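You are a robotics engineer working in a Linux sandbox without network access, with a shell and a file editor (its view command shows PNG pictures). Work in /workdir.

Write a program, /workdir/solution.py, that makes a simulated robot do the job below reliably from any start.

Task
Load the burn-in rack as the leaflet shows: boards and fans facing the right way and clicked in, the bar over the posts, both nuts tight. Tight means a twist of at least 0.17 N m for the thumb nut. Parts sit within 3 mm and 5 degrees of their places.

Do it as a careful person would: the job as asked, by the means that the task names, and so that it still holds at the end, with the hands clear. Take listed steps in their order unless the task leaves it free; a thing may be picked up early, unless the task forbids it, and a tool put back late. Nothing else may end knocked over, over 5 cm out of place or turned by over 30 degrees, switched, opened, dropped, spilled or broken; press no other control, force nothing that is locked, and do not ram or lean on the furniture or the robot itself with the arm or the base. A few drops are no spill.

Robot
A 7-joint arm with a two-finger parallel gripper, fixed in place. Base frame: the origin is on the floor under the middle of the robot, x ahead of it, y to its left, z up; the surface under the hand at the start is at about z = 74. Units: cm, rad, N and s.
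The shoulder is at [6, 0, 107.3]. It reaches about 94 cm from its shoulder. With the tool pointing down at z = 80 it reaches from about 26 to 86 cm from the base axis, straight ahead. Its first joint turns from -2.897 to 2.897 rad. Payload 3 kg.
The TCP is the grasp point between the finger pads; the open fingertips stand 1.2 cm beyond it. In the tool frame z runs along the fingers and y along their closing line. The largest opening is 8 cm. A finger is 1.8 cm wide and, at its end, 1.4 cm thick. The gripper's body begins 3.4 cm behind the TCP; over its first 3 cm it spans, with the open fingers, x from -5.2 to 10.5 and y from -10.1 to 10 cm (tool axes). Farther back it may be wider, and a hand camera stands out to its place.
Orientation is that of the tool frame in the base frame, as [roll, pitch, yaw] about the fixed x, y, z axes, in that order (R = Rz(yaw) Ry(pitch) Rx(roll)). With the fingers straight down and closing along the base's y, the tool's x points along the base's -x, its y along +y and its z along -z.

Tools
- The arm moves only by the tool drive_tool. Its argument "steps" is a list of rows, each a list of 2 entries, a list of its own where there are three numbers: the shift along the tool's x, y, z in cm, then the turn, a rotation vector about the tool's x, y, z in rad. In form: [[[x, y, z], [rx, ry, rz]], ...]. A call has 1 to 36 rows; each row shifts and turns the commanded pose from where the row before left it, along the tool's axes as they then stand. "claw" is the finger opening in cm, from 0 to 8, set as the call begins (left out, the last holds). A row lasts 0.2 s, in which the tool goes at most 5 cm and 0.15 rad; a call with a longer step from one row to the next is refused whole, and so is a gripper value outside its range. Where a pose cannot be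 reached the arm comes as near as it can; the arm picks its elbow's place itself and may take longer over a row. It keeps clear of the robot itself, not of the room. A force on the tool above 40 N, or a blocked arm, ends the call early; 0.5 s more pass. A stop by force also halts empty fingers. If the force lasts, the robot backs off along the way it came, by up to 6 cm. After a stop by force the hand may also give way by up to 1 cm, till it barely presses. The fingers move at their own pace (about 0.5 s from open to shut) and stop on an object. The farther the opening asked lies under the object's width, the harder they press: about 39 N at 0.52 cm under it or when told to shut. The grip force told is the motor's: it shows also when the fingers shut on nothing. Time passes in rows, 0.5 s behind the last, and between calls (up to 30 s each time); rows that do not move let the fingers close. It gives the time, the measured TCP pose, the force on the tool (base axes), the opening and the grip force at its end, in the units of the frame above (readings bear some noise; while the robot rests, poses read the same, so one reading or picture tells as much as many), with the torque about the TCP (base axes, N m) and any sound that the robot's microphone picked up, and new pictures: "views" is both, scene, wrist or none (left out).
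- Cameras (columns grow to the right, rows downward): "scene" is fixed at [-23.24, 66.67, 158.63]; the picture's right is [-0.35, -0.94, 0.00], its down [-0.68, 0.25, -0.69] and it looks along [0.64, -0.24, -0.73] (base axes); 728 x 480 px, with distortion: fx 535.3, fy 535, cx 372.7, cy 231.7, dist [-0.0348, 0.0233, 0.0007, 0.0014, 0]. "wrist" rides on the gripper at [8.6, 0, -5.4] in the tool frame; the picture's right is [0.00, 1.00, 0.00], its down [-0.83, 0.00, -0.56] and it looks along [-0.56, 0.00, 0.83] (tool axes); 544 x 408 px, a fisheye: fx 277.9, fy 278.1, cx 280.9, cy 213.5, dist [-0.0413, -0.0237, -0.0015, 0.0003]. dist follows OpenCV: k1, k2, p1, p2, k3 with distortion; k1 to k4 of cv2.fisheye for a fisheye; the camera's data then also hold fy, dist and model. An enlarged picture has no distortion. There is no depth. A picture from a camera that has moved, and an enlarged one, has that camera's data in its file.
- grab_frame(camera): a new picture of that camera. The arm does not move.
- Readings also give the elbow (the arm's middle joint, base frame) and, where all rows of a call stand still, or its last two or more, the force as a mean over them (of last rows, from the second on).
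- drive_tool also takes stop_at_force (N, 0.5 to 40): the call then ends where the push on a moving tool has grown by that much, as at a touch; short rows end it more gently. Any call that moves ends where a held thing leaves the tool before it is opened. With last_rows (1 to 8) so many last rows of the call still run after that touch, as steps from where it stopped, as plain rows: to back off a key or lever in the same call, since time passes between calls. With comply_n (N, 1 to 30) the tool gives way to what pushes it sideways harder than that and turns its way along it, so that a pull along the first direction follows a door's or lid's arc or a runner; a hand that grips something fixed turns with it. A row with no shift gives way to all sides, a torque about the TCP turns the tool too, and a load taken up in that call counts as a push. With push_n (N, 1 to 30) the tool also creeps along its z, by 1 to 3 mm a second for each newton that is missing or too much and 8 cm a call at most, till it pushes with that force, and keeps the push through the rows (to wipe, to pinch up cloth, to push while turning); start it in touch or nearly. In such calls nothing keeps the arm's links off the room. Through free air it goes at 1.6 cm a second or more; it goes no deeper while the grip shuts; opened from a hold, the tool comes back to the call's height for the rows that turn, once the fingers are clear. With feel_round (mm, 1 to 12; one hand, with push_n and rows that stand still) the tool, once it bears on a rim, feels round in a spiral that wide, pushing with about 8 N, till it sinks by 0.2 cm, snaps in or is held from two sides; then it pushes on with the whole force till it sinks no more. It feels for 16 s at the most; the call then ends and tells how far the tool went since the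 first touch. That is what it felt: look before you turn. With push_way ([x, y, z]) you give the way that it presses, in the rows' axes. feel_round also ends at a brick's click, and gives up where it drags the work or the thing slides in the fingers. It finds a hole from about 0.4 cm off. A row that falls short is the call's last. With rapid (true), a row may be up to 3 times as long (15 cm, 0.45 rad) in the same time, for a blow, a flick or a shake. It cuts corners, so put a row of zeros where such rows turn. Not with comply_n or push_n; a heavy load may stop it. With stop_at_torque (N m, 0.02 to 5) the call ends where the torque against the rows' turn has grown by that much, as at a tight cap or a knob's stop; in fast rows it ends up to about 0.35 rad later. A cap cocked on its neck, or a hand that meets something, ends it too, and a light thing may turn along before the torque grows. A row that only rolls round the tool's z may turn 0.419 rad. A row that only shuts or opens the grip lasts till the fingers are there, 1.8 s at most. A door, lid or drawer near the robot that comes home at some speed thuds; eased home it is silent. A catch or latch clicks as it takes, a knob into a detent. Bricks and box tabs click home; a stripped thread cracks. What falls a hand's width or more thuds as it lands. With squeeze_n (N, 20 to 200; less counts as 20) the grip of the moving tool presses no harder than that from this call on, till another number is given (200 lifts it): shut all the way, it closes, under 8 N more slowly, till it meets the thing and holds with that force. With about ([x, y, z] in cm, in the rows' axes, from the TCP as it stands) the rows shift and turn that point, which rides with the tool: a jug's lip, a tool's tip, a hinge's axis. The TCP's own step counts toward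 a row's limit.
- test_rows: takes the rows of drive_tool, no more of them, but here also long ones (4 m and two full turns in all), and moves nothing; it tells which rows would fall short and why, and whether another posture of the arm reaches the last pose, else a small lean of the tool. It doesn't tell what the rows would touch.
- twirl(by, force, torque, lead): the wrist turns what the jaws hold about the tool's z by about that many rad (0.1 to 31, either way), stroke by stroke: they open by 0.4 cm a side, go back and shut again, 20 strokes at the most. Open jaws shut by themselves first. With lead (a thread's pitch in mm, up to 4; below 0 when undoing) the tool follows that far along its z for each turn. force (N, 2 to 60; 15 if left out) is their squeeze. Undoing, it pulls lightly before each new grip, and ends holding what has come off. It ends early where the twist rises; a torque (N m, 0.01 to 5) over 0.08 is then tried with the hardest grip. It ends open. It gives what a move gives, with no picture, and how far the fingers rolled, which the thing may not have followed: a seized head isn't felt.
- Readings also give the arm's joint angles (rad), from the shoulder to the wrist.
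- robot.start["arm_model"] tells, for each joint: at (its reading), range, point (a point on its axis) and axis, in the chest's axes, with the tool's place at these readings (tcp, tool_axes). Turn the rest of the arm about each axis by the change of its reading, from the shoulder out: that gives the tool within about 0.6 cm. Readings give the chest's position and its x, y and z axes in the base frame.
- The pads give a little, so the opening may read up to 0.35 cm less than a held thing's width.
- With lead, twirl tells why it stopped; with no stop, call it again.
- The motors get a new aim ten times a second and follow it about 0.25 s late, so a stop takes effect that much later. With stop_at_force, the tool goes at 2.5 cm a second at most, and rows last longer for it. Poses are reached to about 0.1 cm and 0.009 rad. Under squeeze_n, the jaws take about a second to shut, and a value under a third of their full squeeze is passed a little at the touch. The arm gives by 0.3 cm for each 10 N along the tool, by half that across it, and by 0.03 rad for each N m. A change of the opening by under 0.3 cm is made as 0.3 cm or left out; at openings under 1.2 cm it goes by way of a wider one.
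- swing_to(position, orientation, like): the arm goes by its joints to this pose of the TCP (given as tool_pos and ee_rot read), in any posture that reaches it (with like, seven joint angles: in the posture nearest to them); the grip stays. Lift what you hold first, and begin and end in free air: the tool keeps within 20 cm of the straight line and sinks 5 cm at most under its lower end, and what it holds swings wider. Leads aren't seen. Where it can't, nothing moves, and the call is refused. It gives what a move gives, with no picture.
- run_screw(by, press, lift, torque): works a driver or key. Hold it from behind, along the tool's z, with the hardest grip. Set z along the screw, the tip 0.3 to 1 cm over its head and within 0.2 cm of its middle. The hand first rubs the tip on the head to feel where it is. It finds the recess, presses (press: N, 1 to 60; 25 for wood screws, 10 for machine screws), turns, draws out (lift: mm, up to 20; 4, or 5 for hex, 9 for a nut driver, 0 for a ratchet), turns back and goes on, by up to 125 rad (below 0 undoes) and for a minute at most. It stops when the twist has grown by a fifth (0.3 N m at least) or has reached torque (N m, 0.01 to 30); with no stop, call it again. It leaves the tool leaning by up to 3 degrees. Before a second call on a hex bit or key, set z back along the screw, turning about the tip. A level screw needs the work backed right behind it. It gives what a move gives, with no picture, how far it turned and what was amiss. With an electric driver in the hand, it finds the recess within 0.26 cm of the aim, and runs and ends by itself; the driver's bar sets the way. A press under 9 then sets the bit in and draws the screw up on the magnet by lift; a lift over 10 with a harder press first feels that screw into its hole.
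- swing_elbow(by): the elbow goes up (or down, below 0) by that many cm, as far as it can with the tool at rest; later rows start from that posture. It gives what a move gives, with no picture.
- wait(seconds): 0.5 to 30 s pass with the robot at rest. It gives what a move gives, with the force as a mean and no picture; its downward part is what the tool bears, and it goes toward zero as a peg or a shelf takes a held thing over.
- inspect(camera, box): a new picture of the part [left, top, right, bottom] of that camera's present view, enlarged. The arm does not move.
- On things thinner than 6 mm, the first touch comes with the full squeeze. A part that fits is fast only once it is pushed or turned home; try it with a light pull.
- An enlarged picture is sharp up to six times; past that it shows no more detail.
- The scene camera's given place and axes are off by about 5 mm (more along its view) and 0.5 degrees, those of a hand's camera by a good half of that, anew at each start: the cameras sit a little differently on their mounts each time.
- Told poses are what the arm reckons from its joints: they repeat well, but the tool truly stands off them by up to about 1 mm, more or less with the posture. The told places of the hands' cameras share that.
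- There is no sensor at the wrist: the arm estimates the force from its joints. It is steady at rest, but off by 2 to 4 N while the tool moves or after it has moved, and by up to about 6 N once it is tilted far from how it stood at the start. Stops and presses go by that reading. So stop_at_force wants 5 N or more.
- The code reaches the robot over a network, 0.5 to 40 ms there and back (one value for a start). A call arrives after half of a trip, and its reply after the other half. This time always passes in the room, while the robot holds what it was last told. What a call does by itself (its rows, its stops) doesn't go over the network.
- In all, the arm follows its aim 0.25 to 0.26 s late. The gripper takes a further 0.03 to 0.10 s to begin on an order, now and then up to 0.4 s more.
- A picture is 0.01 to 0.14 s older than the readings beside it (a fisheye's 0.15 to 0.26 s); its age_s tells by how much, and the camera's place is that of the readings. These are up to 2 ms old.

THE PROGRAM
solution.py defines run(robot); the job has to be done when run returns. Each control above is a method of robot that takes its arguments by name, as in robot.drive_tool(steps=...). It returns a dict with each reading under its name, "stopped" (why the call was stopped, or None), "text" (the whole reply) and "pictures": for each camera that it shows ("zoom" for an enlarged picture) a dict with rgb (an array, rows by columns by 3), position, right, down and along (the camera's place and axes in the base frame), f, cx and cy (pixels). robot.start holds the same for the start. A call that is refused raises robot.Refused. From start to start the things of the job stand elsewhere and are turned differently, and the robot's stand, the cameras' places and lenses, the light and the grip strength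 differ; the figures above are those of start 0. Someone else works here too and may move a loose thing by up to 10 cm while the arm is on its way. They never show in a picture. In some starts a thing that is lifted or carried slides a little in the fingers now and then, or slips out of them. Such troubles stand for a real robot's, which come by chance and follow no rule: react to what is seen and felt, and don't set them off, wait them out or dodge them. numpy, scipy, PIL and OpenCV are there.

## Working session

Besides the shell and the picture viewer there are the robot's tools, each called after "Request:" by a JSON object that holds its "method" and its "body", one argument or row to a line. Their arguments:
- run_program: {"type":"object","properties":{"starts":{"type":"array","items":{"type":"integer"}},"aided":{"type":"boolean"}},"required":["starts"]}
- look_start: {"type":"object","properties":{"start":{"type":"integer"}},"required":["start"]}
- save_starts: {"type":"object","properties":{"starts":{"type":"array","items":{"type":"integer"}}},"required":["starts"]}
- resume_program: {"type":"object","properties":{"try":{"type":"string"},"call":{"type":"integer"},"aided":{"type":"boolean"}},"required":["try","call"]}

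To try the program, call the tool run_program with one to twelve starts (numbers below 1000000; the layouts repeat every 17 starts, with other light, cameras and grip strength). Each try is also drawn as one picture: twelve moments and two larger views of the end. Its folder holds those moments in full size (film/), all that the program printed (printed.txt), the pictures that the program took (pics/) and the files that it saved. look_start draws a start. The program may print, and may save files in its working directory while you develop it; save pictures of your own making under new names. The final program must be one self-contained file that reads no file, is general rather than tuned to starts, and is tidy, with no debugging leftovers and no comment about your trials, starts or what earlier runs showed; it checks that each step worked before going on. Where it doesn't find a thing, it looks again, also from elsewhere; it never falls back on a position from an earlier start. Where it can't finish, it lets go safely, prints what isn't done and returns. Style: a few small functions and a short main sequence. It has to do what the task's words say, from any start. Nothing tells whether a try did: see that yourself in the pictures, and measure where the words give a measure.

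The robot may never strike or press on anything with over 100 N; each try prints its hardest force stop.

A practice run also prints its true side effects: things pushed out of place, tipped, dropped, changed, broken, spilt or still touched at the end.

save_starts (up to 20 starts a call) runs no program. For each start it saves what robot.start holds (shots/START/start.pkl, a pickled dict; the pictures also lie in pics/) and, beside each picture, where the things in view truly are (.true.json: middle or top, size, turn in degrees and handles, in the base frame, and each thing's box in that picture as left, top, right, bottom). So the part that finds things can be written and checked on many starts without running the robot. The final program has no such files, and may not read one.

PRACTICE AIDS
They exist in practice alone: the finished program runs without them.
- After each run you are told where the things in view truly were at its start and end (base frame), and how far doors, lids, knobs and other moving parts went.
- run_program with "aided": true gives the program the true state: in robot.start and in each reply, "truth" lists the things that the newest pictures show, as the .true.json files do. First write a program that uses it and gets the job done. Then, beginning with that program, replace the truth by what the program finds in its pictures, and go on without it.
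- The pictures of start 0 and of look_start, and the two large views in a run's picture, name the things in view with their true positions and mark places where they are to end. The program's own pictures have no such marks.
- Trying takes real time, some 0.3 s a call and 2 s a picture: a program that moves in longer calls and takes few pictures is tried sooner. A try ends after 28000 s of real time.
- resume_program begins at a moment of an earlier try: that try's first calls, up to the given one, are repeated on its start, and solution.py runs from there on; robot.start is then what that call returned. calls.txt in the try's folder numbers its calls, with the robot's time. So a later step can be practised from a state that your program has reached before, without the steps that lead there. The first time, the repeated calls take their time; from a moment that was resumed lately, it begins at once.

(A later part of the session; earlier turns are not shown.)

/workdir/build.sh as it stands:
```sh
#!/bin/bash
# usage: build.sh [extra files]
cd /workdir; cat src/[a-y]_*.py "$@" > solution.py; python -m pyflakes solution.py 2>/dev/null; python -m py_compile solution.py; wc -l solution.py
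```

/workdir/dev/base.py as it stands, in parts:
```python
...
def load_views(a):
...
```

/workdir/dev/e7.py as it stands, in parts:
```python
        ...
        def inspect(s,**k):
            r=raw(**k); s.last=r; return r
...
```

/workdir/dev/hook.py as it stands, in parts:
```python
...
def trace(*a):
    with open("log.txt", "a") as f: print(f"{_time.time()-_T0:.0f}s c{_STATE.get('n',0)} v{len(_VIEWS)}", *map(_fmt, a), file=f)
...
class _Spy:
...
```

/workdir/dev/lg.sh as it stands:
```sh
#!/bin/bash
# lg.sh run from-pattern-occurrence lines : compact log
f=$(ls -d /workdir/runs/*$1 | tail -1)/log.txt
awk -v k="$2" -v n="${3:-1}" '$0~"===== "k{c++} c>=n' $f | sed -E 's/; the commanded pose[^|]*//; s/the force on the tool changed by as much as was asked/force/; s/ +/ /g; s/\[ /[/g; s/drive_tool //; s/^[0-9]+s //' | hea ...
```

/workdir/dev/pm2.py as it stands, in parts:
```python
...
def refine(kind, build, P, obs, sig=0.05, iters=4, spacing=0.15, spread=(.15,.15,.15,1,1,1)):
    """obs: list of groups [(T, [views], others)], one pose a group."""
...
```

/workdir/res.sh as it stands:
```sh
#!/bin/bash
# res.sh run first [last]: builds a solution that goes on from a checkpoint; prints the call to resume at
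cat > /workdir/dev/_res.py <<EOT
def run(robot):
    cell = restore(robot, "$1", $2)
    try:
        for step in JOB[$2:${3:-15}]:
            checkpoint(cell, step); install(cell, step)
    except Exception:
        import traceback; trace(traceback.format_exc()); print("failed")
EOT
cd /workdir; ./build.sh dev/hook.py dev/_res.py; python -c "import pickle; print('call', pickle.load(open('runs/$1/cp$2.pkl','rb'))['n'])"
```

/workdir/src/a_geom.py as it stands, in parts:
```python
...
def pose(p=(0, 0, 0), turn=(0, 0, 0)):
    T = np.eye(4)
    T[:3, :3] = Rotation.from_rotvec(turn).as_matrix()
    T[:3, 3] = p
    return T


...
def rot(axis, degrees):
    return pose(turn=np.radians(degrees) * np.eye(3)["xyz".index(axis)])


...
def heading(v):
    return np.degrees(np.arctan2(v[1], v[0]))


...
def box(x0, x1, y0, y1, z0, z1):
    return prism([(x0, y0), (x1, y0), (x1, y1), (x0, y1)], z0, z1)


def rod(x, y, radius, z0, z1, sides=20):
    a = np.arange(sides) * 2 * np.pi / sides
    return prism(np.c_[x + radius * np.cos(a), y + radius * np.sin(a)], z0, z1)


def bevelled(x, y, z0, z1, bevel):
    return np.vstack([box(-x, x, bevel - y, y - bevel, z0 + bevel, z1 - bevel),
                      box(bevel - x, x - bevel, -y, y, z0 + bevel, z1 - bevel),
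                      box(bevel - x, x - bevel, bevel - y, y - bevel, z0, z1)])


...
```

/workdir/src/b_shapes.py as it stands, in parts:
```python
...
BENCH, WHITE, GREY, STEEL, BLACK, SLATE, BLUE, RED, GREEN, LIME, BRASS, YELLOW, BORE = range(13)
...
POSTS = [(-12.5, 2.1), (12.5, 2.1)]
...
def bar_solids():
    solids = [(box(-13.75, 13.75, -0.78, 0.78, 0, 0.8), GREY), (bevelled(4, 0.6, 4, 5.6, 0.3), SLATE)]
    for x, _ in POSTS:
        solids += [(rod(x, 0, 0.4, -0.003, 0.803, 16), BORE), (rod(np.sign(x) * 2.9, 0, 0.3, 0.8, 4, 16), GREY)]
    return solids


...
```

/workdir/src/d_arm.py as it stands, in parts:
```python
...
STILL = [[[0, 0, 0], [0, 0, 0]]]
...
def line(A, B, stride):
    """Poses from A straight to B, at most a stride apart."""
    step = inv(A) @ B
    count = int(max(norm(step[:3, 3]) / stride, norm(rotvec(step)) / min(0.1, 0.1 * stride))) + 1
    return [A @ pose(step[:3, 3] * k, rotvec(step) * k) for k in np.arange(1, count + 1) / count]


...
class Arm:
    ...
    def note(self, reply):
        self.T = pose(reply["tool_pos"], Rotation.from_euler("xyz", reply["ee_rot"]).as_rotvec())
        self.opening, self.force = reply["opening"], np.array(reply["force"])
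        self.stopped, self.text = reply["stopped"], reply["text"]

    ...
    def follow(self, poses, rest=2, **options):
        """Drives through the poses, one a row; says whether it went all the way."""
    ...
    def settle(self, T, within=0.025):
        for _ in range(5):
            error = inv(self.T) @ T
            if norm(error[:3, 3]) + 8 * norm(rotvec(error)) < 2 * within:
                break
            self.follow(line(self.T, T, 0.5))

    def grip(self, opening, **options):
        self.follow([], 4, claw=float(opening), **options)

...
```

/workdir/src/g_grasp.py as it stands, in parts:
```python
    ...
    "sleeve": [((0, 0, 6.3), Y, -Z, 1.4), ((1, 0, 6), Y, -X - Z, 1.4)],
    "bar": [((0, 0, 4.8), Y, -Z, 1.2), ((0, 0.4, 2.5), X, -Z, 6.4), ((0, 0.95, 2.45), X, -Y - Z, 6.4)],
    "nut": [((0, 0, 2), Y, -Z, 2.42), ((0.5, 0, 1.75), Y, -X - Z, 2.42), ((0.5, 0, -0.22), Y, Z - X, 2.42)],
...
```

Request:
{"method": "resume_program", "body": {
  "try": "019_start3",
  "call": 543
}}

```text
start 3: the program ran to its end; ended at 1069 s after 21 calls; force stops 0; side effects: none; picture: runs/020_start3/film.png
truly, at the start (base frame, cm): card guide middle [54.1, 4.6, 76.1], turned 126.0 degrees; spacer sleeve middle [50.1, 23.0, 78.2], turned -50.0 degrees; card guide middle [69.7, 35.4, 76.1], turned -67.0 degrees; spacer sleeve middle [59.8, 11.5, 78.2], turned -50.0 degrees; hold-down bar middle [29.4, 30.1, 76.8], turned -54.0 degrees; burn-in board middle [10.6, 47.5, 79.4], turned -102.0 degrees; burn-in board middle [11.2, 50.7, 79.4], turned -102.0 degrees; burn-in board middle [11.9, 54.0, 79.4], turned -102.0 degrees; burn-in board middle [12.6, 57.2, 79.4], turned -102.0 degrees; burn-in board middle [13.3, 60.4,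 79.4], turned -102.0 degrees; burn-in board middle [14.0, 63.6, 79.4], turned -102.0 degrees; cooling fan middle [57.5, 25.6, 78.2], turned -50.0 degrees; thumb nut middle [54.5, 21.4, 75.5], turned 4.0 degrees; cooling fan middle [63.6, 18.2, 78.2], turned -50.0 degrees; thumb nut middle [77.1, 16.5, 74.7], turned 48.0 degrees; leaflet middle [46.9, 64.4, 87.3], turned -28.0 degrees
truly, at the end (base frame, cm): card guide middle [39.3, 39.3, 77.5], turned -45.0 degrees; spacer sleeve middle [29.7, 47.3, 78.8], turned 112.0 degrees; card guide middle [34.7, 34.7, 77.5], turned 135.0 degrees; spacer sleeve middle [47.4, 29.6, 78.8], turned 27.0 degrees; hold-down bar middle [29.5, 30.1, 76.8], turned -55.0 degrees; burn-in board middle [42.7, 31.3, 80.8], turned -45.0 degrees; burn-in board middle [40.6, 33.4, 80.8], turned -45.0 degrees; burn-in board middle [38.5, 35.5, 80.8], turned -45.0 degrees; burn-in board middle [36.3, 37.6, 80.8], turned -45.0 degrees; burn-in board middle [34.2, 39.7, 80.8], turned -45.0 degrees; burn-in board middle [32.1, 41.9, 80.8], turned -45.0 degrees; cooling fan middle [44.8, 38.8, 78.8], turned -45.0 degrees; thumb nut middle [54.6, 21.4, 75.5], turned 4.0 degrees; cooling fan middle [38.8, 44.8, 78.8], turned -45.0 degrees; thumb nut middle [77.1, 16.5, 74.7], turned 48.0 degrees; fittings holder middle [57.7, 19.5, 75.1], turned -50.0 degrees
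failed
```

```bash
cd /workdir && cat runs/020_start3/log.txt | cut -c1-260
```

```text
84s c544 v0 ===== bar 12
87s c548 v2 size_up bar<[29.36 29.95 76.77] yaw 125.6 tilt 0.3> [0.74] [ 0.02  0.   -0.18]
89s c548 v2 plan bar (1, 1, 0) True <[38.41 38.24 82.24] r[  0.01  -0.   -44.96]> lean 0.34 0.01
90s c551 v3 hover 0.64 <[ 0.01 -0.05  0.02] r[-0.15  0.06  0.22]>
95s c564 v3 TROUBLE the fingers missed the bar
143s c564 v3 Traceback (most recent call last):
  File "solution.py", line 1393, in run
    checkpoint(cell, step); install(cell, step)
                            ~~~~~~~^^^^^^^^^^^^
  File "solution.py", line 1328, in install
    if move_on(cell, step):
       ~~~~~~~^^^^^^^^^^^^
  File "solution.py", line 1296, in move_on
    part = fetch(cell, step.kind)
  File "solution.py", line 1137, in fetch
    if loose and size_up(cell, loose[-1]):
                 ~~~~~~~^^^^^^^^^^^^^^^^^
  File "solution.py", line 1121, in size_up
    things = list(ratings) + list(filter(None, [search(part.kind, views, part.middle, 3, others)]))
                                                ~~~~~~^^^^^^^^^^^^^^^^^^^^^^^^^^^^^^^^^^^^^^^^^^
  File "solution.py", line 773, in search
    for _, place in sorted(patches(kind, views, point, radius, known), key=lambda patch: patch[0]):
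                    ~~~~~~^^^^^^^^^^^^^^^^^^^^^^^^^^^^^^^^^^^^^^^^^^^^^^^^^^^^^^^^^^^^^^^^^^^^^^^^
  File "solution.py", line 732, in patches
    gain, seen = sum(evidence.at(places, material) for evidence in evidences).transpose(2, 0, 1)
                 ^^^^^^^^^^^^^^^^^^^^^^^^^^^^^^^^^^^^^^^^^^^^^^^^^^^^^^^^^^^^^^^^^^^^^^
AttributeError: 'int' object has no attribute 'transpose'
```

```bash
cd /workdir && ls runs/020_start3 runs/020_start3/film; tail -22 runs/020_start3/calls.txt
```

```text
runs/020_start3:
calls.txt
cp12.pkl
film
film.png
log.txt
pics
printed.txt
solution.py
views.pkl

runs/020_start3/film:
00_703s.png
01_744s.png
02_744s.png
03_784s.png
04_827s.png
05_875s.png
06_875s.png
07_922s.png
08_974s.png
09_1026s.png
10_1026s.png
11_1069s.png
543 1032.8 s inspect
544 1033.6 s drive_tool
545 1037.7 s drive_tool
546 1037.7 s inspect
547 1044.1 s drive_tool
548 1044.1 s inspect
549 1047.0 s drive_tool
550 1050.4 s drive_tool
551 1050.5 s inspect
552 1051.7 s drive_tool
553 1052.8 s drive_tool
554 1054.0 s drive_tool
555 1055.1 s drive_tool
556 1056.2 s drive_tool
557 1059.8 s drive_tool
558 1060.9 s drive_tool
559 1062.0 s drive_tool
560 1063.2 s drive_tool
561 1064.3 s drive_tool
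562 1065.4 s drive_tool
563 1067.0 s drive_tool
564 1068.9 s drive_tool
```

View /workdir/runs/020_start3/film.png

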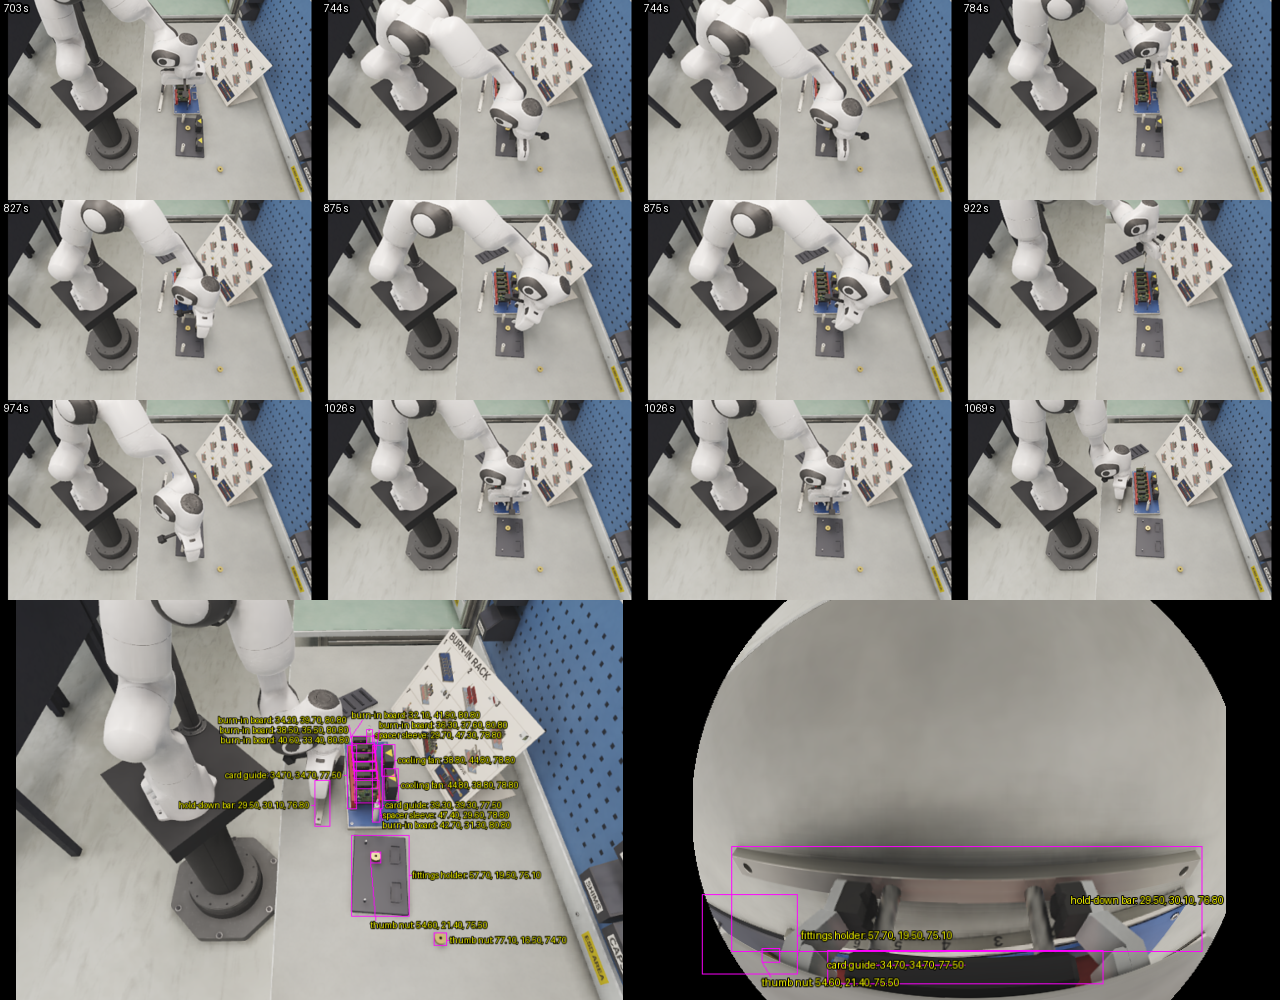

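```bash
cd /workdir && cat > dev/_res.py <<'E'
def run(robot):
    r=robot.drive_tool(steps=STILL*4,claw=0.0,views="wrist"); print(r["opening"],r["gripper_force"],r["tool_pos"],r["force"])
    r=robot.inspect(camera="wrist",box=[130,250,430,400])
E
./build.sh dev/hook.py dev/_res.py
```

```text
1391 solution.py
```

Request:
{"method": "resume_program", "body": {
  "try": "020_start3",
  "call": 562
}}

```text
start 3: the program ran to its end; ended at 1067 s after 2 calls; force stops 0; side effects: bi bar is still touched; picture: runs/021_start3/film.png
truly, at the start (base frame, cm): card guide middle [54.1, 4.6, 76.1], turned 126.0 degrees; spacer sleeve middle [50.1, 23.0, 78.2], turned -50.0 degrees; card guide middle [69.7, 35.4, 76.1], turned -67.0 degrees; spacer sleeve middle [59.8, 11.5, 78.2], turned -50.0 degrees; hold-down bar middle [29.4, 30.1, 76.8], turned -54.0 degrees; burn-in board middle [10.6, 47.5, 79.4], turned -102.0 degrees; burn-in board middle [11.2, 50.7, 79.4], turned -102.0 degrees; burn-in board middle [11.9, 54.0, 79.4], turned -102.0 degrees; burn-in board middle [12.6, 57.2, 79.4], turned -102.0 degrees; burn-in board middle [13.3, 60.4, 79.4], turned -102.0 degrees; burn-in board middle [14.0, 63.6, 79.4], turned -102.0 degrees; cooling fan middle [57.5, 25.6, 78.2], turned -50.0 degrees; thumb nut middle [54.5, 21.4, 75.5], turned 4.0 degrees; cooling fan middle [63.6, 18.2, 78.2], turned -50.0 degrees; thumb nut middle [77.1, 16.5, 74.7], turned 48.0 degrees; leaflet middle [46.9, 64.4, 87.3], turned -28.0 degrees
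truly, at the end (base frame, cm): card guide middle [39.3, 39.3, 77.5], turned -45.0 degrees; spacer sleeve middle [29.7, 47.3, 78.8], turned 112.0 degrees; card guide middle [34.7, 34.7, 77.5], turned 135.0 degrees; spacer sleeve middle [47.4, 29.6, 78.8], turned 27.0 degrees; hold-down bar middle [29.5, 30.1, 76.8], turned -55.0 degrees; burn-in board middle [42.7, 31.3, 80.8], turned -45.0 degrees; burn-in board middle [40.6, 33.4, 80.8], turned -45.0 degrees; burn-in board middle [38.5, 35.5, 80.8], turned -45.0 degrees; burn-in board middle [36.3, 37.6, 80.8], turned -45.0 degrees; burn-in board middle [34.2, 39.7, 80.8], turned -45.0 degrees; burn-in board middle [32.1, 41.9, 80.8], turned -45.0 degrees; cooling fan middle [44.8, 38.8, 78.8], turned -45.0 degrees; thumb nut middle [54.6, 21.4, 75.5], turned 4.0 degrees; cooling fan middle [38.8, 44.8, 78.8], turned -45.0 degrees; thumb nut middle [77.1, 16.5, 74.7], turned 48.0 degrees; fittings holder middle [57.7, 19.5, 75.1], turned -50.0 degrees
6.76 43.5 [29.04, 29.77, 76.54] [0.2, 0.9, -1.3]
```

```bash
cd /workdir && ls runs/021_start3/pics | tail -4; cp $(ls runs/021_start3/pics/*zoom*.png | tail -1) v/a.png
```

```text
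616_wrist.json
616_wrist.png
617_zoom.json
617_zoom.png
```

View /workdir/v/a.png

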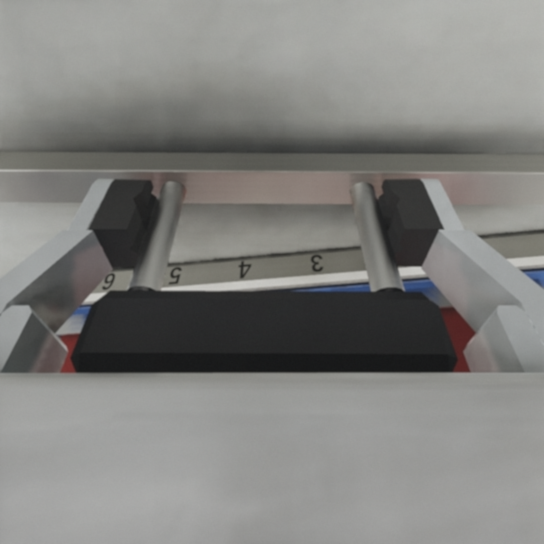

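```bash
cd /workdir && cat dev/pm2.py; cat > dev/m_bar.py <<'E'
exec(open('/workdir/dev/pm2.py').read())
def build(L,w,h,hx,hy,z0,z1,bv,br,rx,rr):
    solids = [(box(-L, L, -w, w, 0, h), GREY), (bevelled(hx, hy, z0, z1, bv), SLATE)]
    for x, _ in POSTS:
        solids += [(rod(x, 0, br, -0.003, h+.003, 16), BORE), (rod(np.sign(x) * rx, 0, rr, h, z0, 16), GREY)]
    return solids
V=load_views('020_start3'); bar=[t for t in V[2].things if t.kind=='bar'][0]
obs=[[bar.T,V[:3],[t for t in V[2].things if t is not bar]]]
refine('bar',build,dict(L=13.75,w=.78,h=.8,hx=4,hy=.6,z0=4,z1=5.6,bv=.3,br=.4,rx=3.05,rr=.35),obs,iters=5)
E
python dev/m_bar.py
```

```text
exec(open('/workdir/dev/base.py').read())
def refine(kind, build, P, obs, sig=0.05, iters=4, spacing=0.15, spread=(.15,.15,.15,1,1,1)):
    """obs: list of groups [(T, [views], others)], one pose a group."""
    names=list(P); p=np.array([P[n] for n in names],float); p0=p.copy()
    sp=np.r_[spread[:3],np.radians(spread[3:])]
    for it in range(iters):
        shape=Shape(build(**dict(zip(names,p))),spacing); D=[]
        for k in range(len(p)):
            q=p.copy(); q[k]+=1e-3; c=np.vstack([s for s,_ in build(**dict(zip(names,q)))]); D.append((c-shape.corners)/1e-3)
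        H=np.diag(np.ones(len(p))/sig**2); g=-(p-p0)/sig**2; shares=[]
        for o in obs:
            t=Thing(kind,shape,o[0]); s=fit(t,o[1],o[2],list(spread),search=it==0); o[0]=t.T; shares.append(s)
            if s<0.45: continue
            A=[];B=[];r=[];w=[]
            for v in o[1]:
                ol=Outline(v,t,o[2],0.2)
                if len(ol.index)<5: continue
                off,cl=ol.peaks(2.5); F=np.eye(4); F[:3,3]=t.middle; A.append(ol.jacobian(t,F))
                e=shape.ends[ol.index]; sh=shape.share[ol.index]; pts=shape.points[ol.index]; here=v.project(apply(t.T,pts))
                B.append(np.stack([((v.project(apply(t.T,pts+1e-3*(d[e[:,0]]*(1-sh)+d[e[:,1]]*sh)))-here)*ol.across).sum(1)/1e-3 for d in D],1))
                r.append(off); w.append(0.2*ol.weight*cl/(1+(off/2.0)**2)**2)
            A,B,r,w=np.vstack(A),np.vstack(B),np.concatenate(r),np.concatenate(w)
            AA=np.linalg.inv(A.T@(w[:,None]*A)+np.diag(sp**-2.)); AB=A.T@(w[:,None]*B)
            H+=B.T@(w[:,None]*B)-AB.T@AA@AB; g+=B.T@(w*r)-AB.T@AA@(A.T@(w*r))
        p=p+np.linalg.solve(H,g); print(it,'share',round(np.mean(shares),3),len(obs),flush=True)
    print({n:(round(float(a),3),round(float(b),3)) for n,a,b in zip(names,p,np.sqrt(np.diag(np.linalg.inv(H))))})
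    return p
def groups(kind,runs):
    obs=[]
    for run in runs:
        V=load_views(run)
        for i,v in enumerate(V):
            if v.load is not None and v.load.kind==kind: obs.append([v.load.T,[v],v.things]); continue
            for t in v.things:
                if t.kind==kind and norm(v.project(t.middle)/v.size-.5)<.2 and v.f*t.shape.radius/norm(t.middle-v.T[:3,3])>110: obs.append([t.T,[v],[x for x in v.things if x is not t]])
    return obs
0 share 0.827 1
1 share 0.854 1
2 share 0.855 1
3 share 0.865 1
4 share 0.867 1
{'L': (13.756, 0.032), 'w': (0.797, 0.01), 'h': (0.807, 0.025), 'hx': (4.009, 0.019), 'hy': (0.599, 0.013), 'z0': (3.991, 0.028), 'z1': (5.616, 0.03), 'bv': (0.283, 0.017), 'br': (0.371, 0.017), 'rx': (3.024, 0.023), 'rr': (0.372, 0.022)}
```

View /workdir/v/a.png

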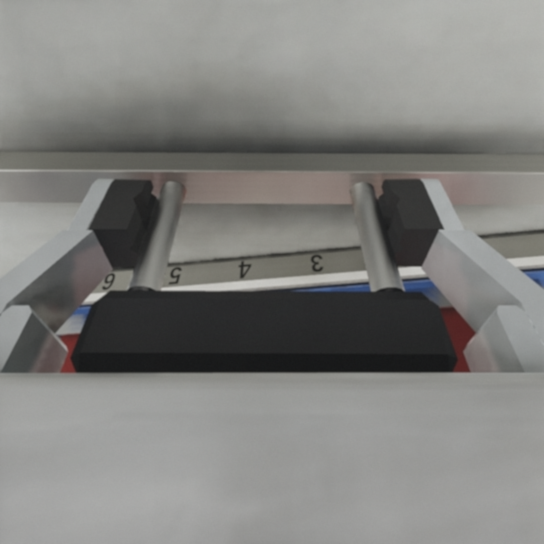

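```bash
cd /workdir && cat > /tmp/sub.py <<'E'
def sub(f,a,b):
    f='/workdir/src/'+f; s=open(f).read(); assert s.count(a)==1,(f,a,s.count(a)); open(f,'w').write(s.replace(a,b))
E
cp /tmp/sub.py dev/sub.py; python - <<'E'
exec(open('/workdir/dev/sub.py').read())
sub('b_shapes.py','box(-13.75, 13.75, -0.78, 0.78, 0, 0.8)','box(-13.75, 13.75, -0.8, 0.8, 0, 0.8)')
sub('b_shapes.py','(rod(x, 0, 0.4, -0.003, 0.803, 16), BORE), (rod(np.sign(x) * 2.9, 0, 0.3, 0.8, 4, 16), GREY)','(rod(x, 0, 0.38, -0.003, 0.803, 16), BORE), (rod(np.sign(x) * 3, 0, 0.39, 0.8, 4, 16), GREY)')
sub('g_grasp.py','X, -Z, 6.4), ((0, 0.95, 2.45), X, -Y - Z, 6.4)','X, -Z, 6.8), ((0, 0.95, 2.45), X, -Y - Z, 6.8)')
E
./res.sh 019_start3 12
```

```text
1395 solution.py
call 543
```

Request:
{"method": "resume_program", "body": {
  "try": "019_start3",
  "call": 543
}}

```text
start 3: the program ran to its end; ended at 1681 s after 129 calls; force stops 0; side effects: none; picture: runs/022_start3/film.png
truly, at the start (base frame, cm): card guide middle [54.1, 4.6, 76.1], turned 126.0 degrees; spacer sleeve middle [50.1, 23.0, 78.2], turned -50.0 degrees; card guide middle [69.7, 35.4, 76.1], turned -67.0 degrees; spacer sleeve middle [59.8, 11.5, 78.2], turned -50.0 degrees; hold-down bar middle [29.4, 30.1, 76.8], turned -54.0 degrees; burn-in board middle [10.6, 47.5, 79.4], turned -102.0 degrees; burn-in board middle [11.2, 50.7, 79.4], turned -102.0 degrees; burn-in board middle [11.9, 54.0, 79.4], turned -102.0 degrees; burn-in board middle [12.6, 57.2, 79.4], turned -102.0 degrees; burn-in board middle [13.3, 60.4, 79.4], turned -102.0 degrees; burn-in board middle [14.0, 63.6, 79.4], turned -102.0 degrees; cooling fan middle [57.5, 25.6, 78.2], turned -50.0 degrees; thumb nut middle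 [54.5, 21.4, 75.5], turned 4.0 degrees; cooling fan middle [63.6, 18.2, 78.2], turned -50.0 degrees; thumb nut middle [77.1, 16.5, 74.7], turned 48.0 degrees; leaflet middle [46.9, 64.4, 87.3], turned -28.0 degrees
truly, at the end (base frame, cm): card guide middle [39.3, 39.3, 77.5], turned -45.0 degrees; card guide middle [34.7, 34.7, 77.5], turned 135.0 degrees; spacer sleeve middle [47.3, 29.6, 78.8], turned 27.0 degrees; hold-down bar middle [38.4, 38.5, 85.1], turned 135.0 degrees; burn-in board middle [42.7, 31.3, 80.8], turned -45.0 degrees; burn-in board middle [40.6, 33.4, 80.8], turned -45.0 degrees; burn-in board middle [38.5, 35.5, 80.8], turned -45.0 degrees; burn-in board middle [36.3, 37.6, 80.8], turned -45.0 degrees; burn-in board middle [34.2, 39.7, 80.8], turned -45.0 degrees; cooling fan middle [44.8, 38.8, 78.8], turned -45.0 degrees; thumb nut middle [47.3, 29.6, 83.8], turned 19.0 degrees; cooling fan middle [38.8, 44.8, 78.8], turned -45.0 degrees; fittings holder middle [57.7, 19.5, 75.1], turned -50.0 degrees; leaflet middle [46.9, 64.4, 87.3], turned -28.0 degrees
```

```bash
cd /workdir && sed -i 's/\[:330\]/[:700]/' dev/hook.py; dev/lg.sh 022_start3 bar 1 70 420
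```

```text
c544 v0 ===== bar 12
c548 v2 size_up bar<[29.34 29.92 76.8 ] yaw 125.6 tilt 0.4> [0.77] [-0. -0.03 -0.14]
c548 v2 plan bar (1, 1, 0) True <[38.41 38.24 82.24] r[0.01 -0. -44.96]> lean 0.38 0.01
c551 v3 hover 0.80 <[0.01 -0. 0.03] r[0.1 0.15 -0.07]>
c560 v4 load [0.80] <[-0.05 -0.03 0.03] r[0.11 0.67 0.13]>
c563 v5 load [0.74 0.68] <[-0.21 0.02 0.01] r[-0.13 -0.36 -0.12]>
c563 v5 aim 0.61 <[-0.05 0.04 -0. ] r[-0. 0.01 -0.04]> off <[0.15 -0.22 3.91] r[-0.88 -0.23 0.1 ]>
c569 v6 load [0.78] <[-0.26 0.07 0.02] r[-0.16 -0.26 -0.12]>
c569 v6 aim 0.64 <[-0.03 0.04 0.01] r[-0. 0.02 -0. ]> off <[0.1 -0.01 2.41] r[0.24 -0.09 -0.34]>
c575 v6 * {'stop_at_force': 7} 1094.10 [38.80 38.85 85.45] [1.40 0.60 2.50] 6.76 stopped in row 13: force
c575 v6 lowered <[-0.05 -0. 0.68] r[-0.27 -0.15 -0.23]> [1.4 0.6 2.5]
c576 v6 eased {'push_n': 10} <[-0.06 0.05 0.03] r[-0.27 -0.14 0. ]> [-0.6 -1.2 7.1]
c577 v6 pressed 5 <[-0.05 0.03 0.03] r[-0.27 -0.14 -0.11]> [-1.1 -0.9 1.7]
c578 v6 pressed 10 <[-0.06 0.05 0.02] r[-0.27 -0.14 -0.11]> [-2.4 -2.8 9.2]
c581 v7 sits 0.80 <[-0.03 0.06 0.07] r[-0.18 0.07 -0.34]>
c581 v7 ===== nut 13
c589 v11 search nut [0.69@77,16/0 0.59@77,16/180 0.36@77,16/43 0.31@77,17/82]
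c589 v11 size_up nut<[77. 16.28 74.7 ] yaw -3.4 tilt 0.4> [0.70 0.71 0.71 0.70] [-0.1 -0.07 0.05]
c589 v11 plan nut (0, 1, 0) True <[29.57 47.07 83.04] r[0.01 -0.01 75.04]> lean 0.38 0.01
c592 v12 hover 0.60 <[0.08 0.06 0.03] r[0.14 -0.08 0.01]>
c606 v13 load [0.66 0.52] <[0.01 -0.03 -0.16] r[0.12 -0.06 0.01]>
c608 v14 load [0.52 0.46] <[0.02 0.12 -0.16] r[-0.04 -0.31 -0.02]>
c609 v15 aim 0.63 <[0.01 -0.08 -0.01] r[-0.01 0.01 -0.05]> off <[-0.07 0.07 3.39] r[0.46 0.16 0.05]>
c615 v16 load [0.68 0.61] <[0.01 0.1 -0.2 ] r[0.12 0.03 -0.02]>
c616 v17 aim 0.71 <[0.05 -0.06 -0.01] r[-0. -0. 0.]> off <[-0.01 -0.05 1.71] r[-0.37 0.46 -0.06]>
c622 v17 * {'stop_at_force': 5} 1179.00 [29.70 47.17 85.57] [0.50 1.30 -0.20] 2.26 stopped in row 13: force
c622 v17 lowered <[-0.02 0. 0.73] r[0.05 0.16 -0. ]> [0.5 1.3 -0.2]
c623 v17 * twirl {'by': 31, 'lead': 1, 'torque': 0.25} 1243.50 [29.62 47.24 85.31] [1.80 0.00 -0.30] 3.59 fingers rolled: 19.373 | strokes: 7
c623 v17 twirl <[0.19 -0. 0.47] r[0.23 -1.17 149.2 ]> [1.8 0. -0.3]
c624 v17 * twirl {'by': 31, 'lead': 1, 'torque': 0.25} 1303.50 [29.64 47.28 85.17] [1.30 0.00 0.00] 3.48 fingers rolled: 15.708 | strokes: 6
c624 v17 twirl <[0.24 0.01 0.33] r[-0.01 -2.14 148.28]> [1.3 0. 0. ]
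c625 v17 * twirl {'by': 31, 'lead': 1, 'torque': 0.25} 1327.80 [29.61 47.27 85.18] [-1.10 3.40 0.30] 3.46 fingers rolled: 2.601 | strokes: 3 | stopped: the twist at the wrist rose to the torque asked for
c625 v17 twirl <[0.26 0.13 0.34] r[0.88 1.65 -146.28]> [-1.1 3.4 0.3]
c626 v17 * twirl {'by': 31, 'lead': 1, 'torque': 0.25} 1382.10 [29.61 47.23 85.31] [0.20 -0.60 -2.70] 3.48 fingers rolled: 4.695 | strokes: 7 | stopped: the twist at the wrist rose to the torque asked for
c626 v17 twirl <[0.17 0.2 0.47] r[0.96 1.84 -106.8 ]> [0.2 -0.6 -2.7]
c627 v17 * twirl {'by': 31, 'lead': 1, 'torque': 0.25} 1432.00 [29.60 47.23 85.48] [1.80 3.10 -1.40] 3.48 fingers rolled: 5.411 | strokes: 7 | stopped: the twist at the wrist rose to the torque asked for
c627 v17 twirl <[0.18 0.19 0.64] r[1.05 1.43 -109.55]> [1.8 3.1 -1.4]
c630 v18 sits 0.93 <[0.04 -0.01 -0.03] r[0.11 0.09 0. ]>
c630 v18 ===== nut 14
c634 v20 size_up nut<[54.6 21.23 75.52] yaw 4.6 tilt 0.6> [0.73] [0.1 -0.05 -0.03]
c634 v20 plan nut (0, -1, 0) True <[47.26 29.41 83.04] r[0.01 -0.01 45.04]> lean 0.60 0.01
c637 v21 hover 0.66 <[-0.09 0.08 0.02] r[0.18 0.18 0.02]>
c648 v22 load [0.72 0.66] <[0.07 0.05 -0.1 ] r[-0.09 -0.25 0.02]>
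c650 v23 load [0.75 0.69] <[0. 0.14 -0.16] r[-0.2 -0.01 0.05]>
c651 v24 aim 0.56 <[0.05 -0. 0.02] r[0.01 -0.01 -0.04]> off <[-0.2 0.1 3.26] r[-0.41 -0.1 -0.26]>
c657 v25 load [0.77] <[0.06 0.11 -0.15] r[-0.19 0.05 0.03]>
c658 v26 aim 0.49 <[0. 0. 0.] r[0. 0. 0.]> off <[0.04 -0.04 1.78] r[-0.46 0.35 0.23]>
c664 v26 * {'stop_at_force': 5} 1496.70 [47.35 29.53 85.60] [0.00 0.60 -0.30] 2.29 stopped in row 14: force
c664 v26 lowered <[0.04 -0.04 0.71] r[-0.06 -0.06 -0.28]> [0. 0.6 -0.3]
c665 v26 * twirl {'by': 31, 'lead': 1, 'torque': 0.25} 1560.30 [47.26 29.60 85.44] [2.10 0.90 -0.90] 3.69 fingers rolled: 19.897 | strokes: 7
c665 v26 twirl <[0.24 0.07 0.55] r[0.21 0.06 119.64]> [2.1 0.9 -0.9]
c666 v26 * twirl {'by': 31, 'lead': 1, 'torque': 0.25} 1622.70 [47.28 29.59 85.31] [1.90 -0.50 -0.40] 3.69 fingers rolled: 15.708 | strokes: 6
c666 v26 twirl <[0.25 0.06 0.42] r[0.41 -0.3 119.41]> [1.9 -0.5 -0.4]
c667 v26 * twirl {'by': 31, 'lead': 1, 'torque': 0.25} 1647.80 [47.29 29.62 85.33] [2.30 1.80 -0.70] 3.67 fingers rolled: 2.601 | strokes: 3 | stopped: the twist at the wrist rose to the torque asked for
c667 v26 twirl <[0.3 0.2 0.44] r[-0.36 -0.96 177.5 ]> [2.3 1.8 -0.7]
c668 v26 * twirl {'by': 31, 'lead': 1, 'torque': 0.25} 1662.50 [47.31 29.60 85.36] [-1.60 -1.20 -0.70] 3.46 fingers rolled: 0.855 | strokes: 2 | stopped: the twist at the wrist rose to the torque asked for
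c668 v26 twirl <[0.3 0.16 0.47] r[-0.46 -0.84 174.92]> [-1.6 -1.2 -0.7]
c669 v26 * twirl {'by': 31, 'lead': 1, 'torque': 0.25} 1676.70 [47.32 29.57 85.35] [0.00 0.20 -1.10] 3.46 fingers rolled: 0.681 | strokes: 2 | stopped: the twist at the wrist rose to the torque asked for
c669 v26 twirl <[0.29 0.13 0.46] r[-0.62 -0.48 174.41]> [0. 0.2 -1.1]
c672 v27 sits 0.78 <[-0.02 0.02 0.03] r[-0.03 0.02 -0.01]>
```

View /workdir/runs/022_start3/film.png

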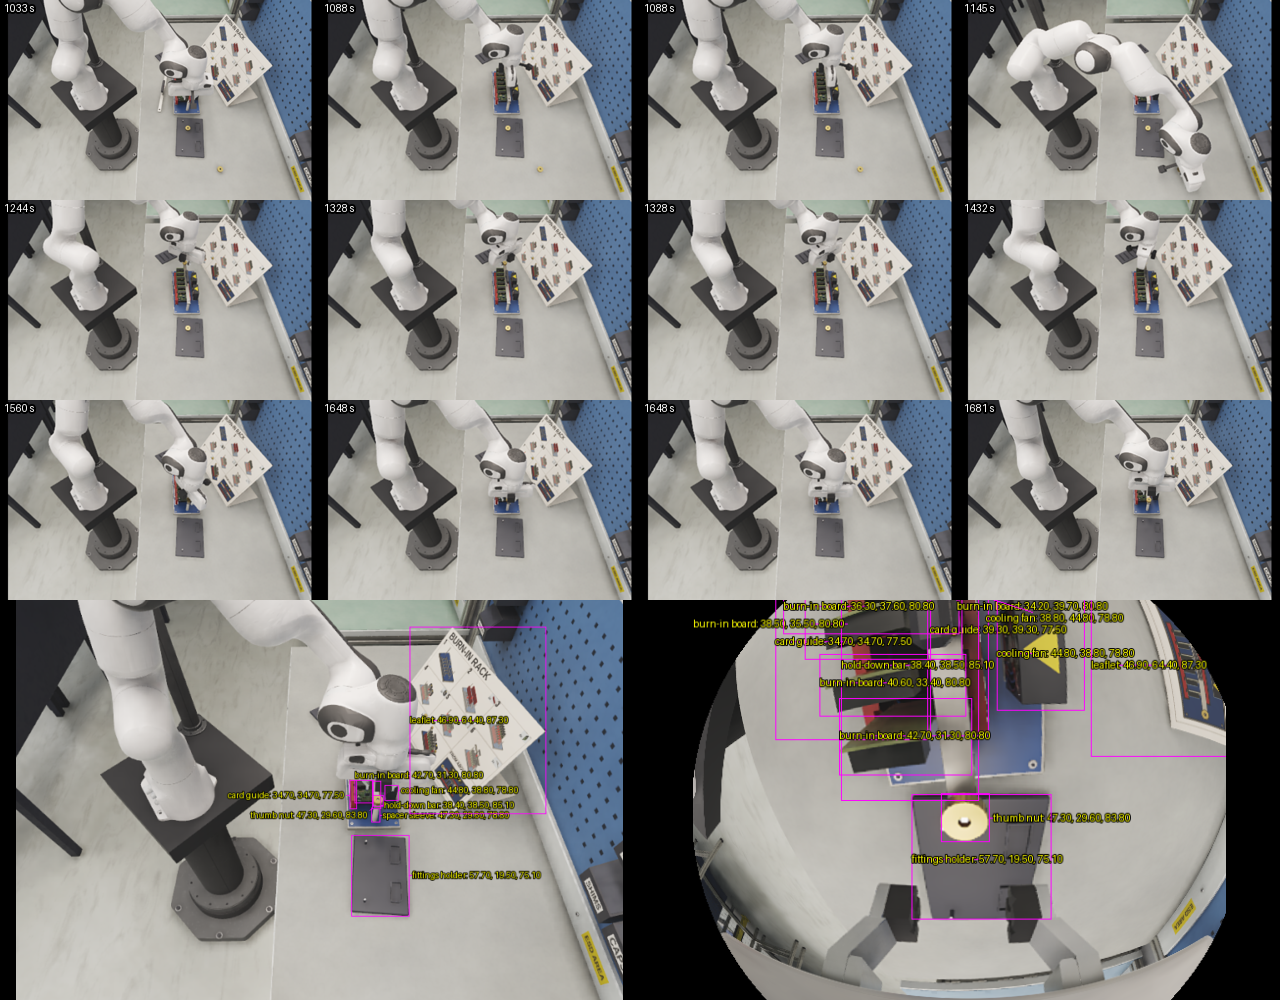

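```bash
cd /workdir && cat > dev/_res.py <<'E'
def run(robot):
    print(robot.start["text"])
    r=robot.drive_tool(steps=[[[0,0,0.15],[0,0,0]]]*2+STILL*2)
    r=robot.drive_tool(steps=STILL*6,claw=0.0); print(r["opening"],r["gripper_force"],r["tool_pos"],r["force"],r["moment"])
    for d in [0.01]*6+[-0.01]*16:
        r=robot.drive_tool(steps=[[[0,0,0],[0,0,d*2]]]+STILL*2); print(round(r["ee_rot"][2],3),r["moment"][2],end=" | ")
E
./build.sh dev/hook.py dev/_res.py
```

```text
1394 solution.py
```

Request:
{"method": "resume_program", "body": {
  "try": "022_start3",
  "call": 625
}}

```text
start 3: the program ran to its end; ended at 1335 s after 24 calls; force stops 0; side effects: bi nut1 is still touched; picture: runs/023_start3/film.png
truly, at the start (base frame, cm): card guide middle [54.1, 4.6, 76.1], turned 126.0 degrees; spacer sleeve middle [50.1, 23.0, 78.2], turned -50.0 degrees; card guide middle [69.7, 35.4, 76.1], turned -67.0 degrees; spacer sleeve middle [59.8, 11.5, 78.2], turned -50.0 degrees; hold-down bar middle [29.4, 30.1, 76.8], turned -54.0 degrees; burn-in board middle [10.6, 47.5, 79.4], turned -102.0 degrees; burn-in board middle [11.2, 50.7, 79.4], turned -102.0 degrees; burn-in board middle [11.9, 54.0, 79.4], turned -102.0 degrees; burn-in board middle [12.6, 57.2, 79.4], turned -102.0 degrees; burn-in board middle [13.3, 60.4, 79.4], turned -102.0 degrees; burn-in board middle [14.0, 63.6, 79.4], turned -102.0 degrees; cooling fan middle [57.5, 25.6, 78.2], turned -50.0 degrees; thumb nut middle [54.5, 21.4, 75.5], turned 4.0 degrees; cooling fan middle [63.6, 18.2, 78.2], turned -50.0 degrees; thumb nut middle [77.1, 16.5, 74.7], turned 48.0 degrees; leaflet middle [46.9, 64.4, 87.3], turned -28.0 degrees
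truly, at the end (base frame, cm): card guide middle [39.3, 39.3, 77.5], turned -45.0 degrees; spacer sleeve middle [29.7, 47.3, 78.8], turned 112.0 degrees; card guide middle [34.7, 34.7, 77.5], turned 135.0 degrees; spacer sleeve middle [47.4, 29.6, 78.8], turned 27.0 degrees; hold-down bar middle [38.5, 38.5, 85.1], turned 135.0 degrees; burn-in board middle [42.7, 31.3, 80.8], turned -45.0 degrees; burn-in board middle [40.6, 33.4, 80.8], turned -45.0 degrees; burn-in board middle [38.5, 35.5, 80.8], turned -45.0 degrees; burn-in board middle [36.3, 37.6, 80.8], turned -45.0 degrees; burn-in board middle [34.2, 39.7, 80.8], turned -45.0 degrees; burn-in board middle [32.1, 41.9, 80.8], turned -45.0 degrees; cooling fan middle [44.8, 38.8, 78.8], turned -45.0 degrees; thumb nut middle [54.6, 21.4, 75.5], turned 4.0 degrees; cooling fan middle [38.8, 44.8, 78.8], turned -45.0 degrees; thumb nut middle [29.6, 47.3, 83.8], turned -86.0 degrees; board holder middle [12.4, 56.0, 74.7], turned -12.0 degrees
time_s: 1307.2
tool_pos: [29.6, 47.28, 85.84]
ee_rot: [-3.12, -0.004, 1.812]
force: [1.6, 0.9, -0.9]
mean force: [1.58, 0.82, -0.85]
moment: [-0.34, 0.07, -0.06]
opening: 0.0
gripper_force: 34.7
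joint angles: [1.864, 0.41, -0.735, 2.271, 0.506, 0.63, 2.079]
elbow: [6.01, 19.02, 133.79]
chest position: [0.01, -0.0, 107.3]
chest axes: [[1.0, 0.0, 0.0], [0.0, 1.0, 0.0], [0.0, 0.0, 1.0]]
fingers rolled: 0.0
strokes: 0
stopped: the jaws are shut, and hold nothing
0.0 33.5 [29.62, 47.28, 85.83] [0.1, -1.8, 5.9] [-0.29, -0.12, 0.01]
1.792 -0.05 | 1.773 -0.15 | 1.751 -0.24 | 1.732 -0.19 | 1.712 -0.11 | 1.688 -0.05 | 1.707 -0.21 | 1.731 -0.17 | 1.747 -0.07 | 1.772 -0.21 | 1.787 -0.2 | 1.808 -0.22 | 1.826 -0.29 | 1.85 -0.21 | 1.867 -0.2 | 1.889 -0.09 | 1.906 -0.17 | 1.927 -0.1 | 1.948 -0.17 | 1.971 -0.16 | 1.99 -0.16 | 2.012 -0.15 |
```

```bash
cd /workdir && cat > dev/_res.py <<'E'
def run(robot):
    spy=_Spy(robot); spy.start=pickle.load(open("/workdir/shots/3/start.pkl","rb"))
    arm=Arm(spy); arm.note(robot.drive_tool(steps=STILL)); T0=arm.T; rolled=0
    def centre():
        T=pose(T0[:3,3]-(0,0,min(0.7,0.1+rolled/63)))@rot("z",heading(arm.T[:3,0])-heading(T0[:3,0])); T[:3,:3]=T[:3,:3]@T0[:3,:3]; arm.settle(T,0.05)
    def mom(n=6): return np.mean([robot.drive_tool(steps=STILL)["moment"][2] for _ in range(n)])
    for i in range(8):
        r=spy.twirl(by=9,lead=1,torque=0.3); arm.note(r); rolled+=r["fingers rolled"]; trace(r["joint angles"]); centre()
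        if r["stopped"]: break
    print(rolled,list(r))
    arm.grip(0); print(arm.opening, mom())
    for d in [-0.04]*6:
        r=robot.drive_tool(steps=[[[0,0,0],[0,0,d]]]+STILL*2); print(round(r["ee_rot"][2],3),round(mom(),2),end=" | ")
    for d in [0.06]*14:
        r=robot.drive_tool(steps=[[[0,0,0],[0,0,d]]]+STILL*2); print(round(r["ee_rot"][2],3),round(mom(),2),"crack" in r["text"] or "",end=" | ")
E
./build.sh dev/hook.py dev/_res.py
```

```text
1403 solution.py
```

Request:
{"method": "resume_program", "body": {
  "try": "022_start3",
  "call": 622
}}

```text
start 3: the program ran to its end; ended at 1476 s after 161 calls; force stops 0; side effects: bi nut1 is still touched; picture: runs/024_start3/film.png
truly, at the start (base frame, cm): card guide middle [54.1, 4.6, 76.1], turned 126.0 degrees; spacer sleeve middle [50.1, 23.0, 78.2], turned -50.0 degrees; card guide middle [69.7, 35.4, 76.1], turned -67.0 degrees; spacer sleeve middle [59.8, 11.5, 78.2], turned -50.0 degrees; hold-down bar middle [29.4, 30.1, 76.8], turned -54.0 degrees; burn-in board middle [10.6, 47.5, 79.4], turned -102.0 degrees; burn-in board middle [11.2, 50.7, 79.4], turned -102.0 degrees; burn-in board middle [11.9, 54.0, 79.4], turned -102.0 degrees; burn-in board middle [12.6, 57.2, 79.4], turned -102.0 degrees; burn-in board middle [13.3, 60.4, 79.4], turned -102.0 degrees; burn-in board middle [14.0, 63.6, 79.4], turned -102.0 degrees; cooling fan middle [57.5, 25.6, 78.2], turned -50.0 degrees; thumb nut middle [54.5, 21.4, 75.5], turned 4.0 degrees; cooling fan middle [63.6, 18.2, 78.2], turned -50.0 degrees; thumb nut middle [77.1, 16.5, 74.7], turned 48.0 degrees; leaflet middle [46.9, 64.4, 87.3], turned -28.0 degrees
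truly, at the end (base frame, cm): card guide middle [39.3, 39.3, 77.5], turned -45.0 degrees; spacer sleeve middle [29.7, 47.3, 78.8], turned 111.0 degrees; card guide middle [34.7, 34.7, 77.5], turned 135.0 degrees; spacer sleeve middle [47.3, 29.6, 78.8], turned 27.0 degrees; hold-down bar middle [38.4, 38.5, 85.1], turned 135.0 degrees; burn-in board middle [42.7, 31.3, 80.8], turned -45.0 degrees; burn-in board middle [40.6, 33.4, 80.8], turned -45.0 degrees; burn-in board middle [38.5, 35.5, 80.8], turned -45.0 degrees; burn-in board middle [36.3, 37.6, 80.8], turned -45.0 degrees; burn-in board middle [34.2, 39.7, 80.8], turned -45.0 degrees; burn-in board middle [32.1, 41.9, 80.8], turned -45.0 degrees; cooling fan middle [44.8, 38.8, 78.8], turned -45.0 degrees; thumb nut middle [54.6, 21.4, 75.5], turned 4.0 degrees; cooling fan middle [38.8, 44.8, 78.8], turned -45.0 degrees; thumb nut middle [29.6, 47.3, 83.8], turned 23.0 degrees; board holder middle [12.4, 56.0, 74.7], turned -12.0 degrees
38.747 ['stopped', 'text', 'time_s', 'tool_pos', 'ee_rot', 'force', 'mean force', 'moment', 'opening', 'gripper_force', 'joint angles', 'elbow', 'chest position', 'chest axes', 'fingers rolled', 'strokes', 'pictures']
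2.16 0.10166666666666668
-1.232 0.04 | -1.197 -0.19 | -1.15 -0.12 | -1.112 -0.21 | -1.075 -0.26 | -1.035 -0.21 | -1.084 -0.1  | -1.147 -0.06  | -1.201 0.05  | -1.262 -0.02  | -1.318 -0.03  | -1.377 0.03  | -1.436 0.2  | -1.497 0.1  | -1.555 -0.0  | -1.615 0.17  | -1.676 0.15  | -1.735 0.11  | -1.799 0.04  | -1.857 0.04  |
```

```bash
cd /workdir && cut -c1-250 runs/024_start3/log.txt
```

```text
42s c1 v0   * twirl {'by': 9, 'lead': 1, 'torque': 0.3} 1208.80 [29.65 47.26 85.69] [-0.10 1.30 -0.30] 3.56 fingers rolled: 9.006 | strokes: 4
42s c1 v0 [1.40 0.31 -0.28 2.30 0.17 0.54 1.36]
52s c3 v0   * twirl {'by': 9, 'lead': 1, 'torque': 0.3} 1249.30 [29.55 47.26 85.46] [1.60 -0.60 -2.40] 3.61 fingers rolled: 9.006 | strokes: 4
52s c3 v0 [1.24 0.31 -0.13 2.30 0.06 0.54 1.02]
63s c5 v0   * twirl {'by': 9, 'lead': 1, 'torque': 0.3} 1288.90 [29.61 47.24 85.23] [1.00 0.90 -0.70] 3.48 fingers rolled: 9.006 | strokes: 4
63s c5 v0 [1.33 0.32 -0.22 2.30 0.13 0.54 0.55]
76s c9 v0   * twirl {'by': 9, 'lead': 1, 'torque': 0.3} 1330.90 [29.59 47.22 85.22] [0.00 -1.40 0.10] 3.46 fingers rolled: 9.006 | strokes: 5
76s c9 v0 [1.22 0.31 -0.10 2.31 0.03 0.53 0.21]
85s c12 v0   * twirl {'by': 9, 'lead': 1, 'torque': 0.3} 1358.30 [29.63 47.32 85.10] [0.50 0.60 0.00] 3.51 fingers rolled: 2.723 | strokes: 4 | stopped: the twist at the wrist rose to the torque asked for
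85s c12 v0 [0.95 0.32 0.15 2.30 -0.09 0.52 -0.71]
```

```bash
cd /workdir && cat > dev/_res.py <<'E'
def run(robot):
    spy=_Spy(robot); spy.start=pickle.load(open("/workdir/shots/3/start.pkl","rb"))
    arm=Arm(spy); arm.note(robot.drive_tool(steps=STILL)); T0=arm.T; rolled=0
    def centre():
        T=pose(T0[:3,3]-(0,0,min(0.7,0.1+rolled/63)))@rot("z",heading(arm.T[:3,0])-heading(T0[:3,0])); T[:3,:3]=T[:3,:3]@T0[:3,:3]; arm.settle(T,0.05)
    def mom(n=3): return np.array([robot.drive_tool(steps=STILL)["moment"][2] for _ in range(n)])
    def nut():
        t=robot.grab_frame(camera="wrist")["truth"]; t=t["things"] if isinstance(t,dict) else t
        return [x for x in t if x["name"]=="thumb nut" and x["centre"][2]>80][0]
    trace(nut())
    for i in range(4):
        r=spy.twirl(by=9,lead=1,torque=0.3); arm.note(r); rolled+=r["fingers rolled"]; centre(); trace(rolled, nut()["yaw"], nut()["centre"])
    arm.follow(line(arm.T,arm.T@rot("z",-140),2)); centre()
    arm.grip(0); trace(arm.opening, mom())
    for d in [0.25]*20:
        r=robot.drive_tool(steps=[[[0,0,0],[0,0,d/3]]]*3+STILL*2); trace(round(np.degrees(r["ee_rot"][2])),nut()["yaw"],r["moment"],mom(),r["gripper_force"],r["joint angles"][6],"crack" in r["text"] or "")
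E
./build.sh dev/hook.py dev/_res.py
```

```text
1404 solution.py
```

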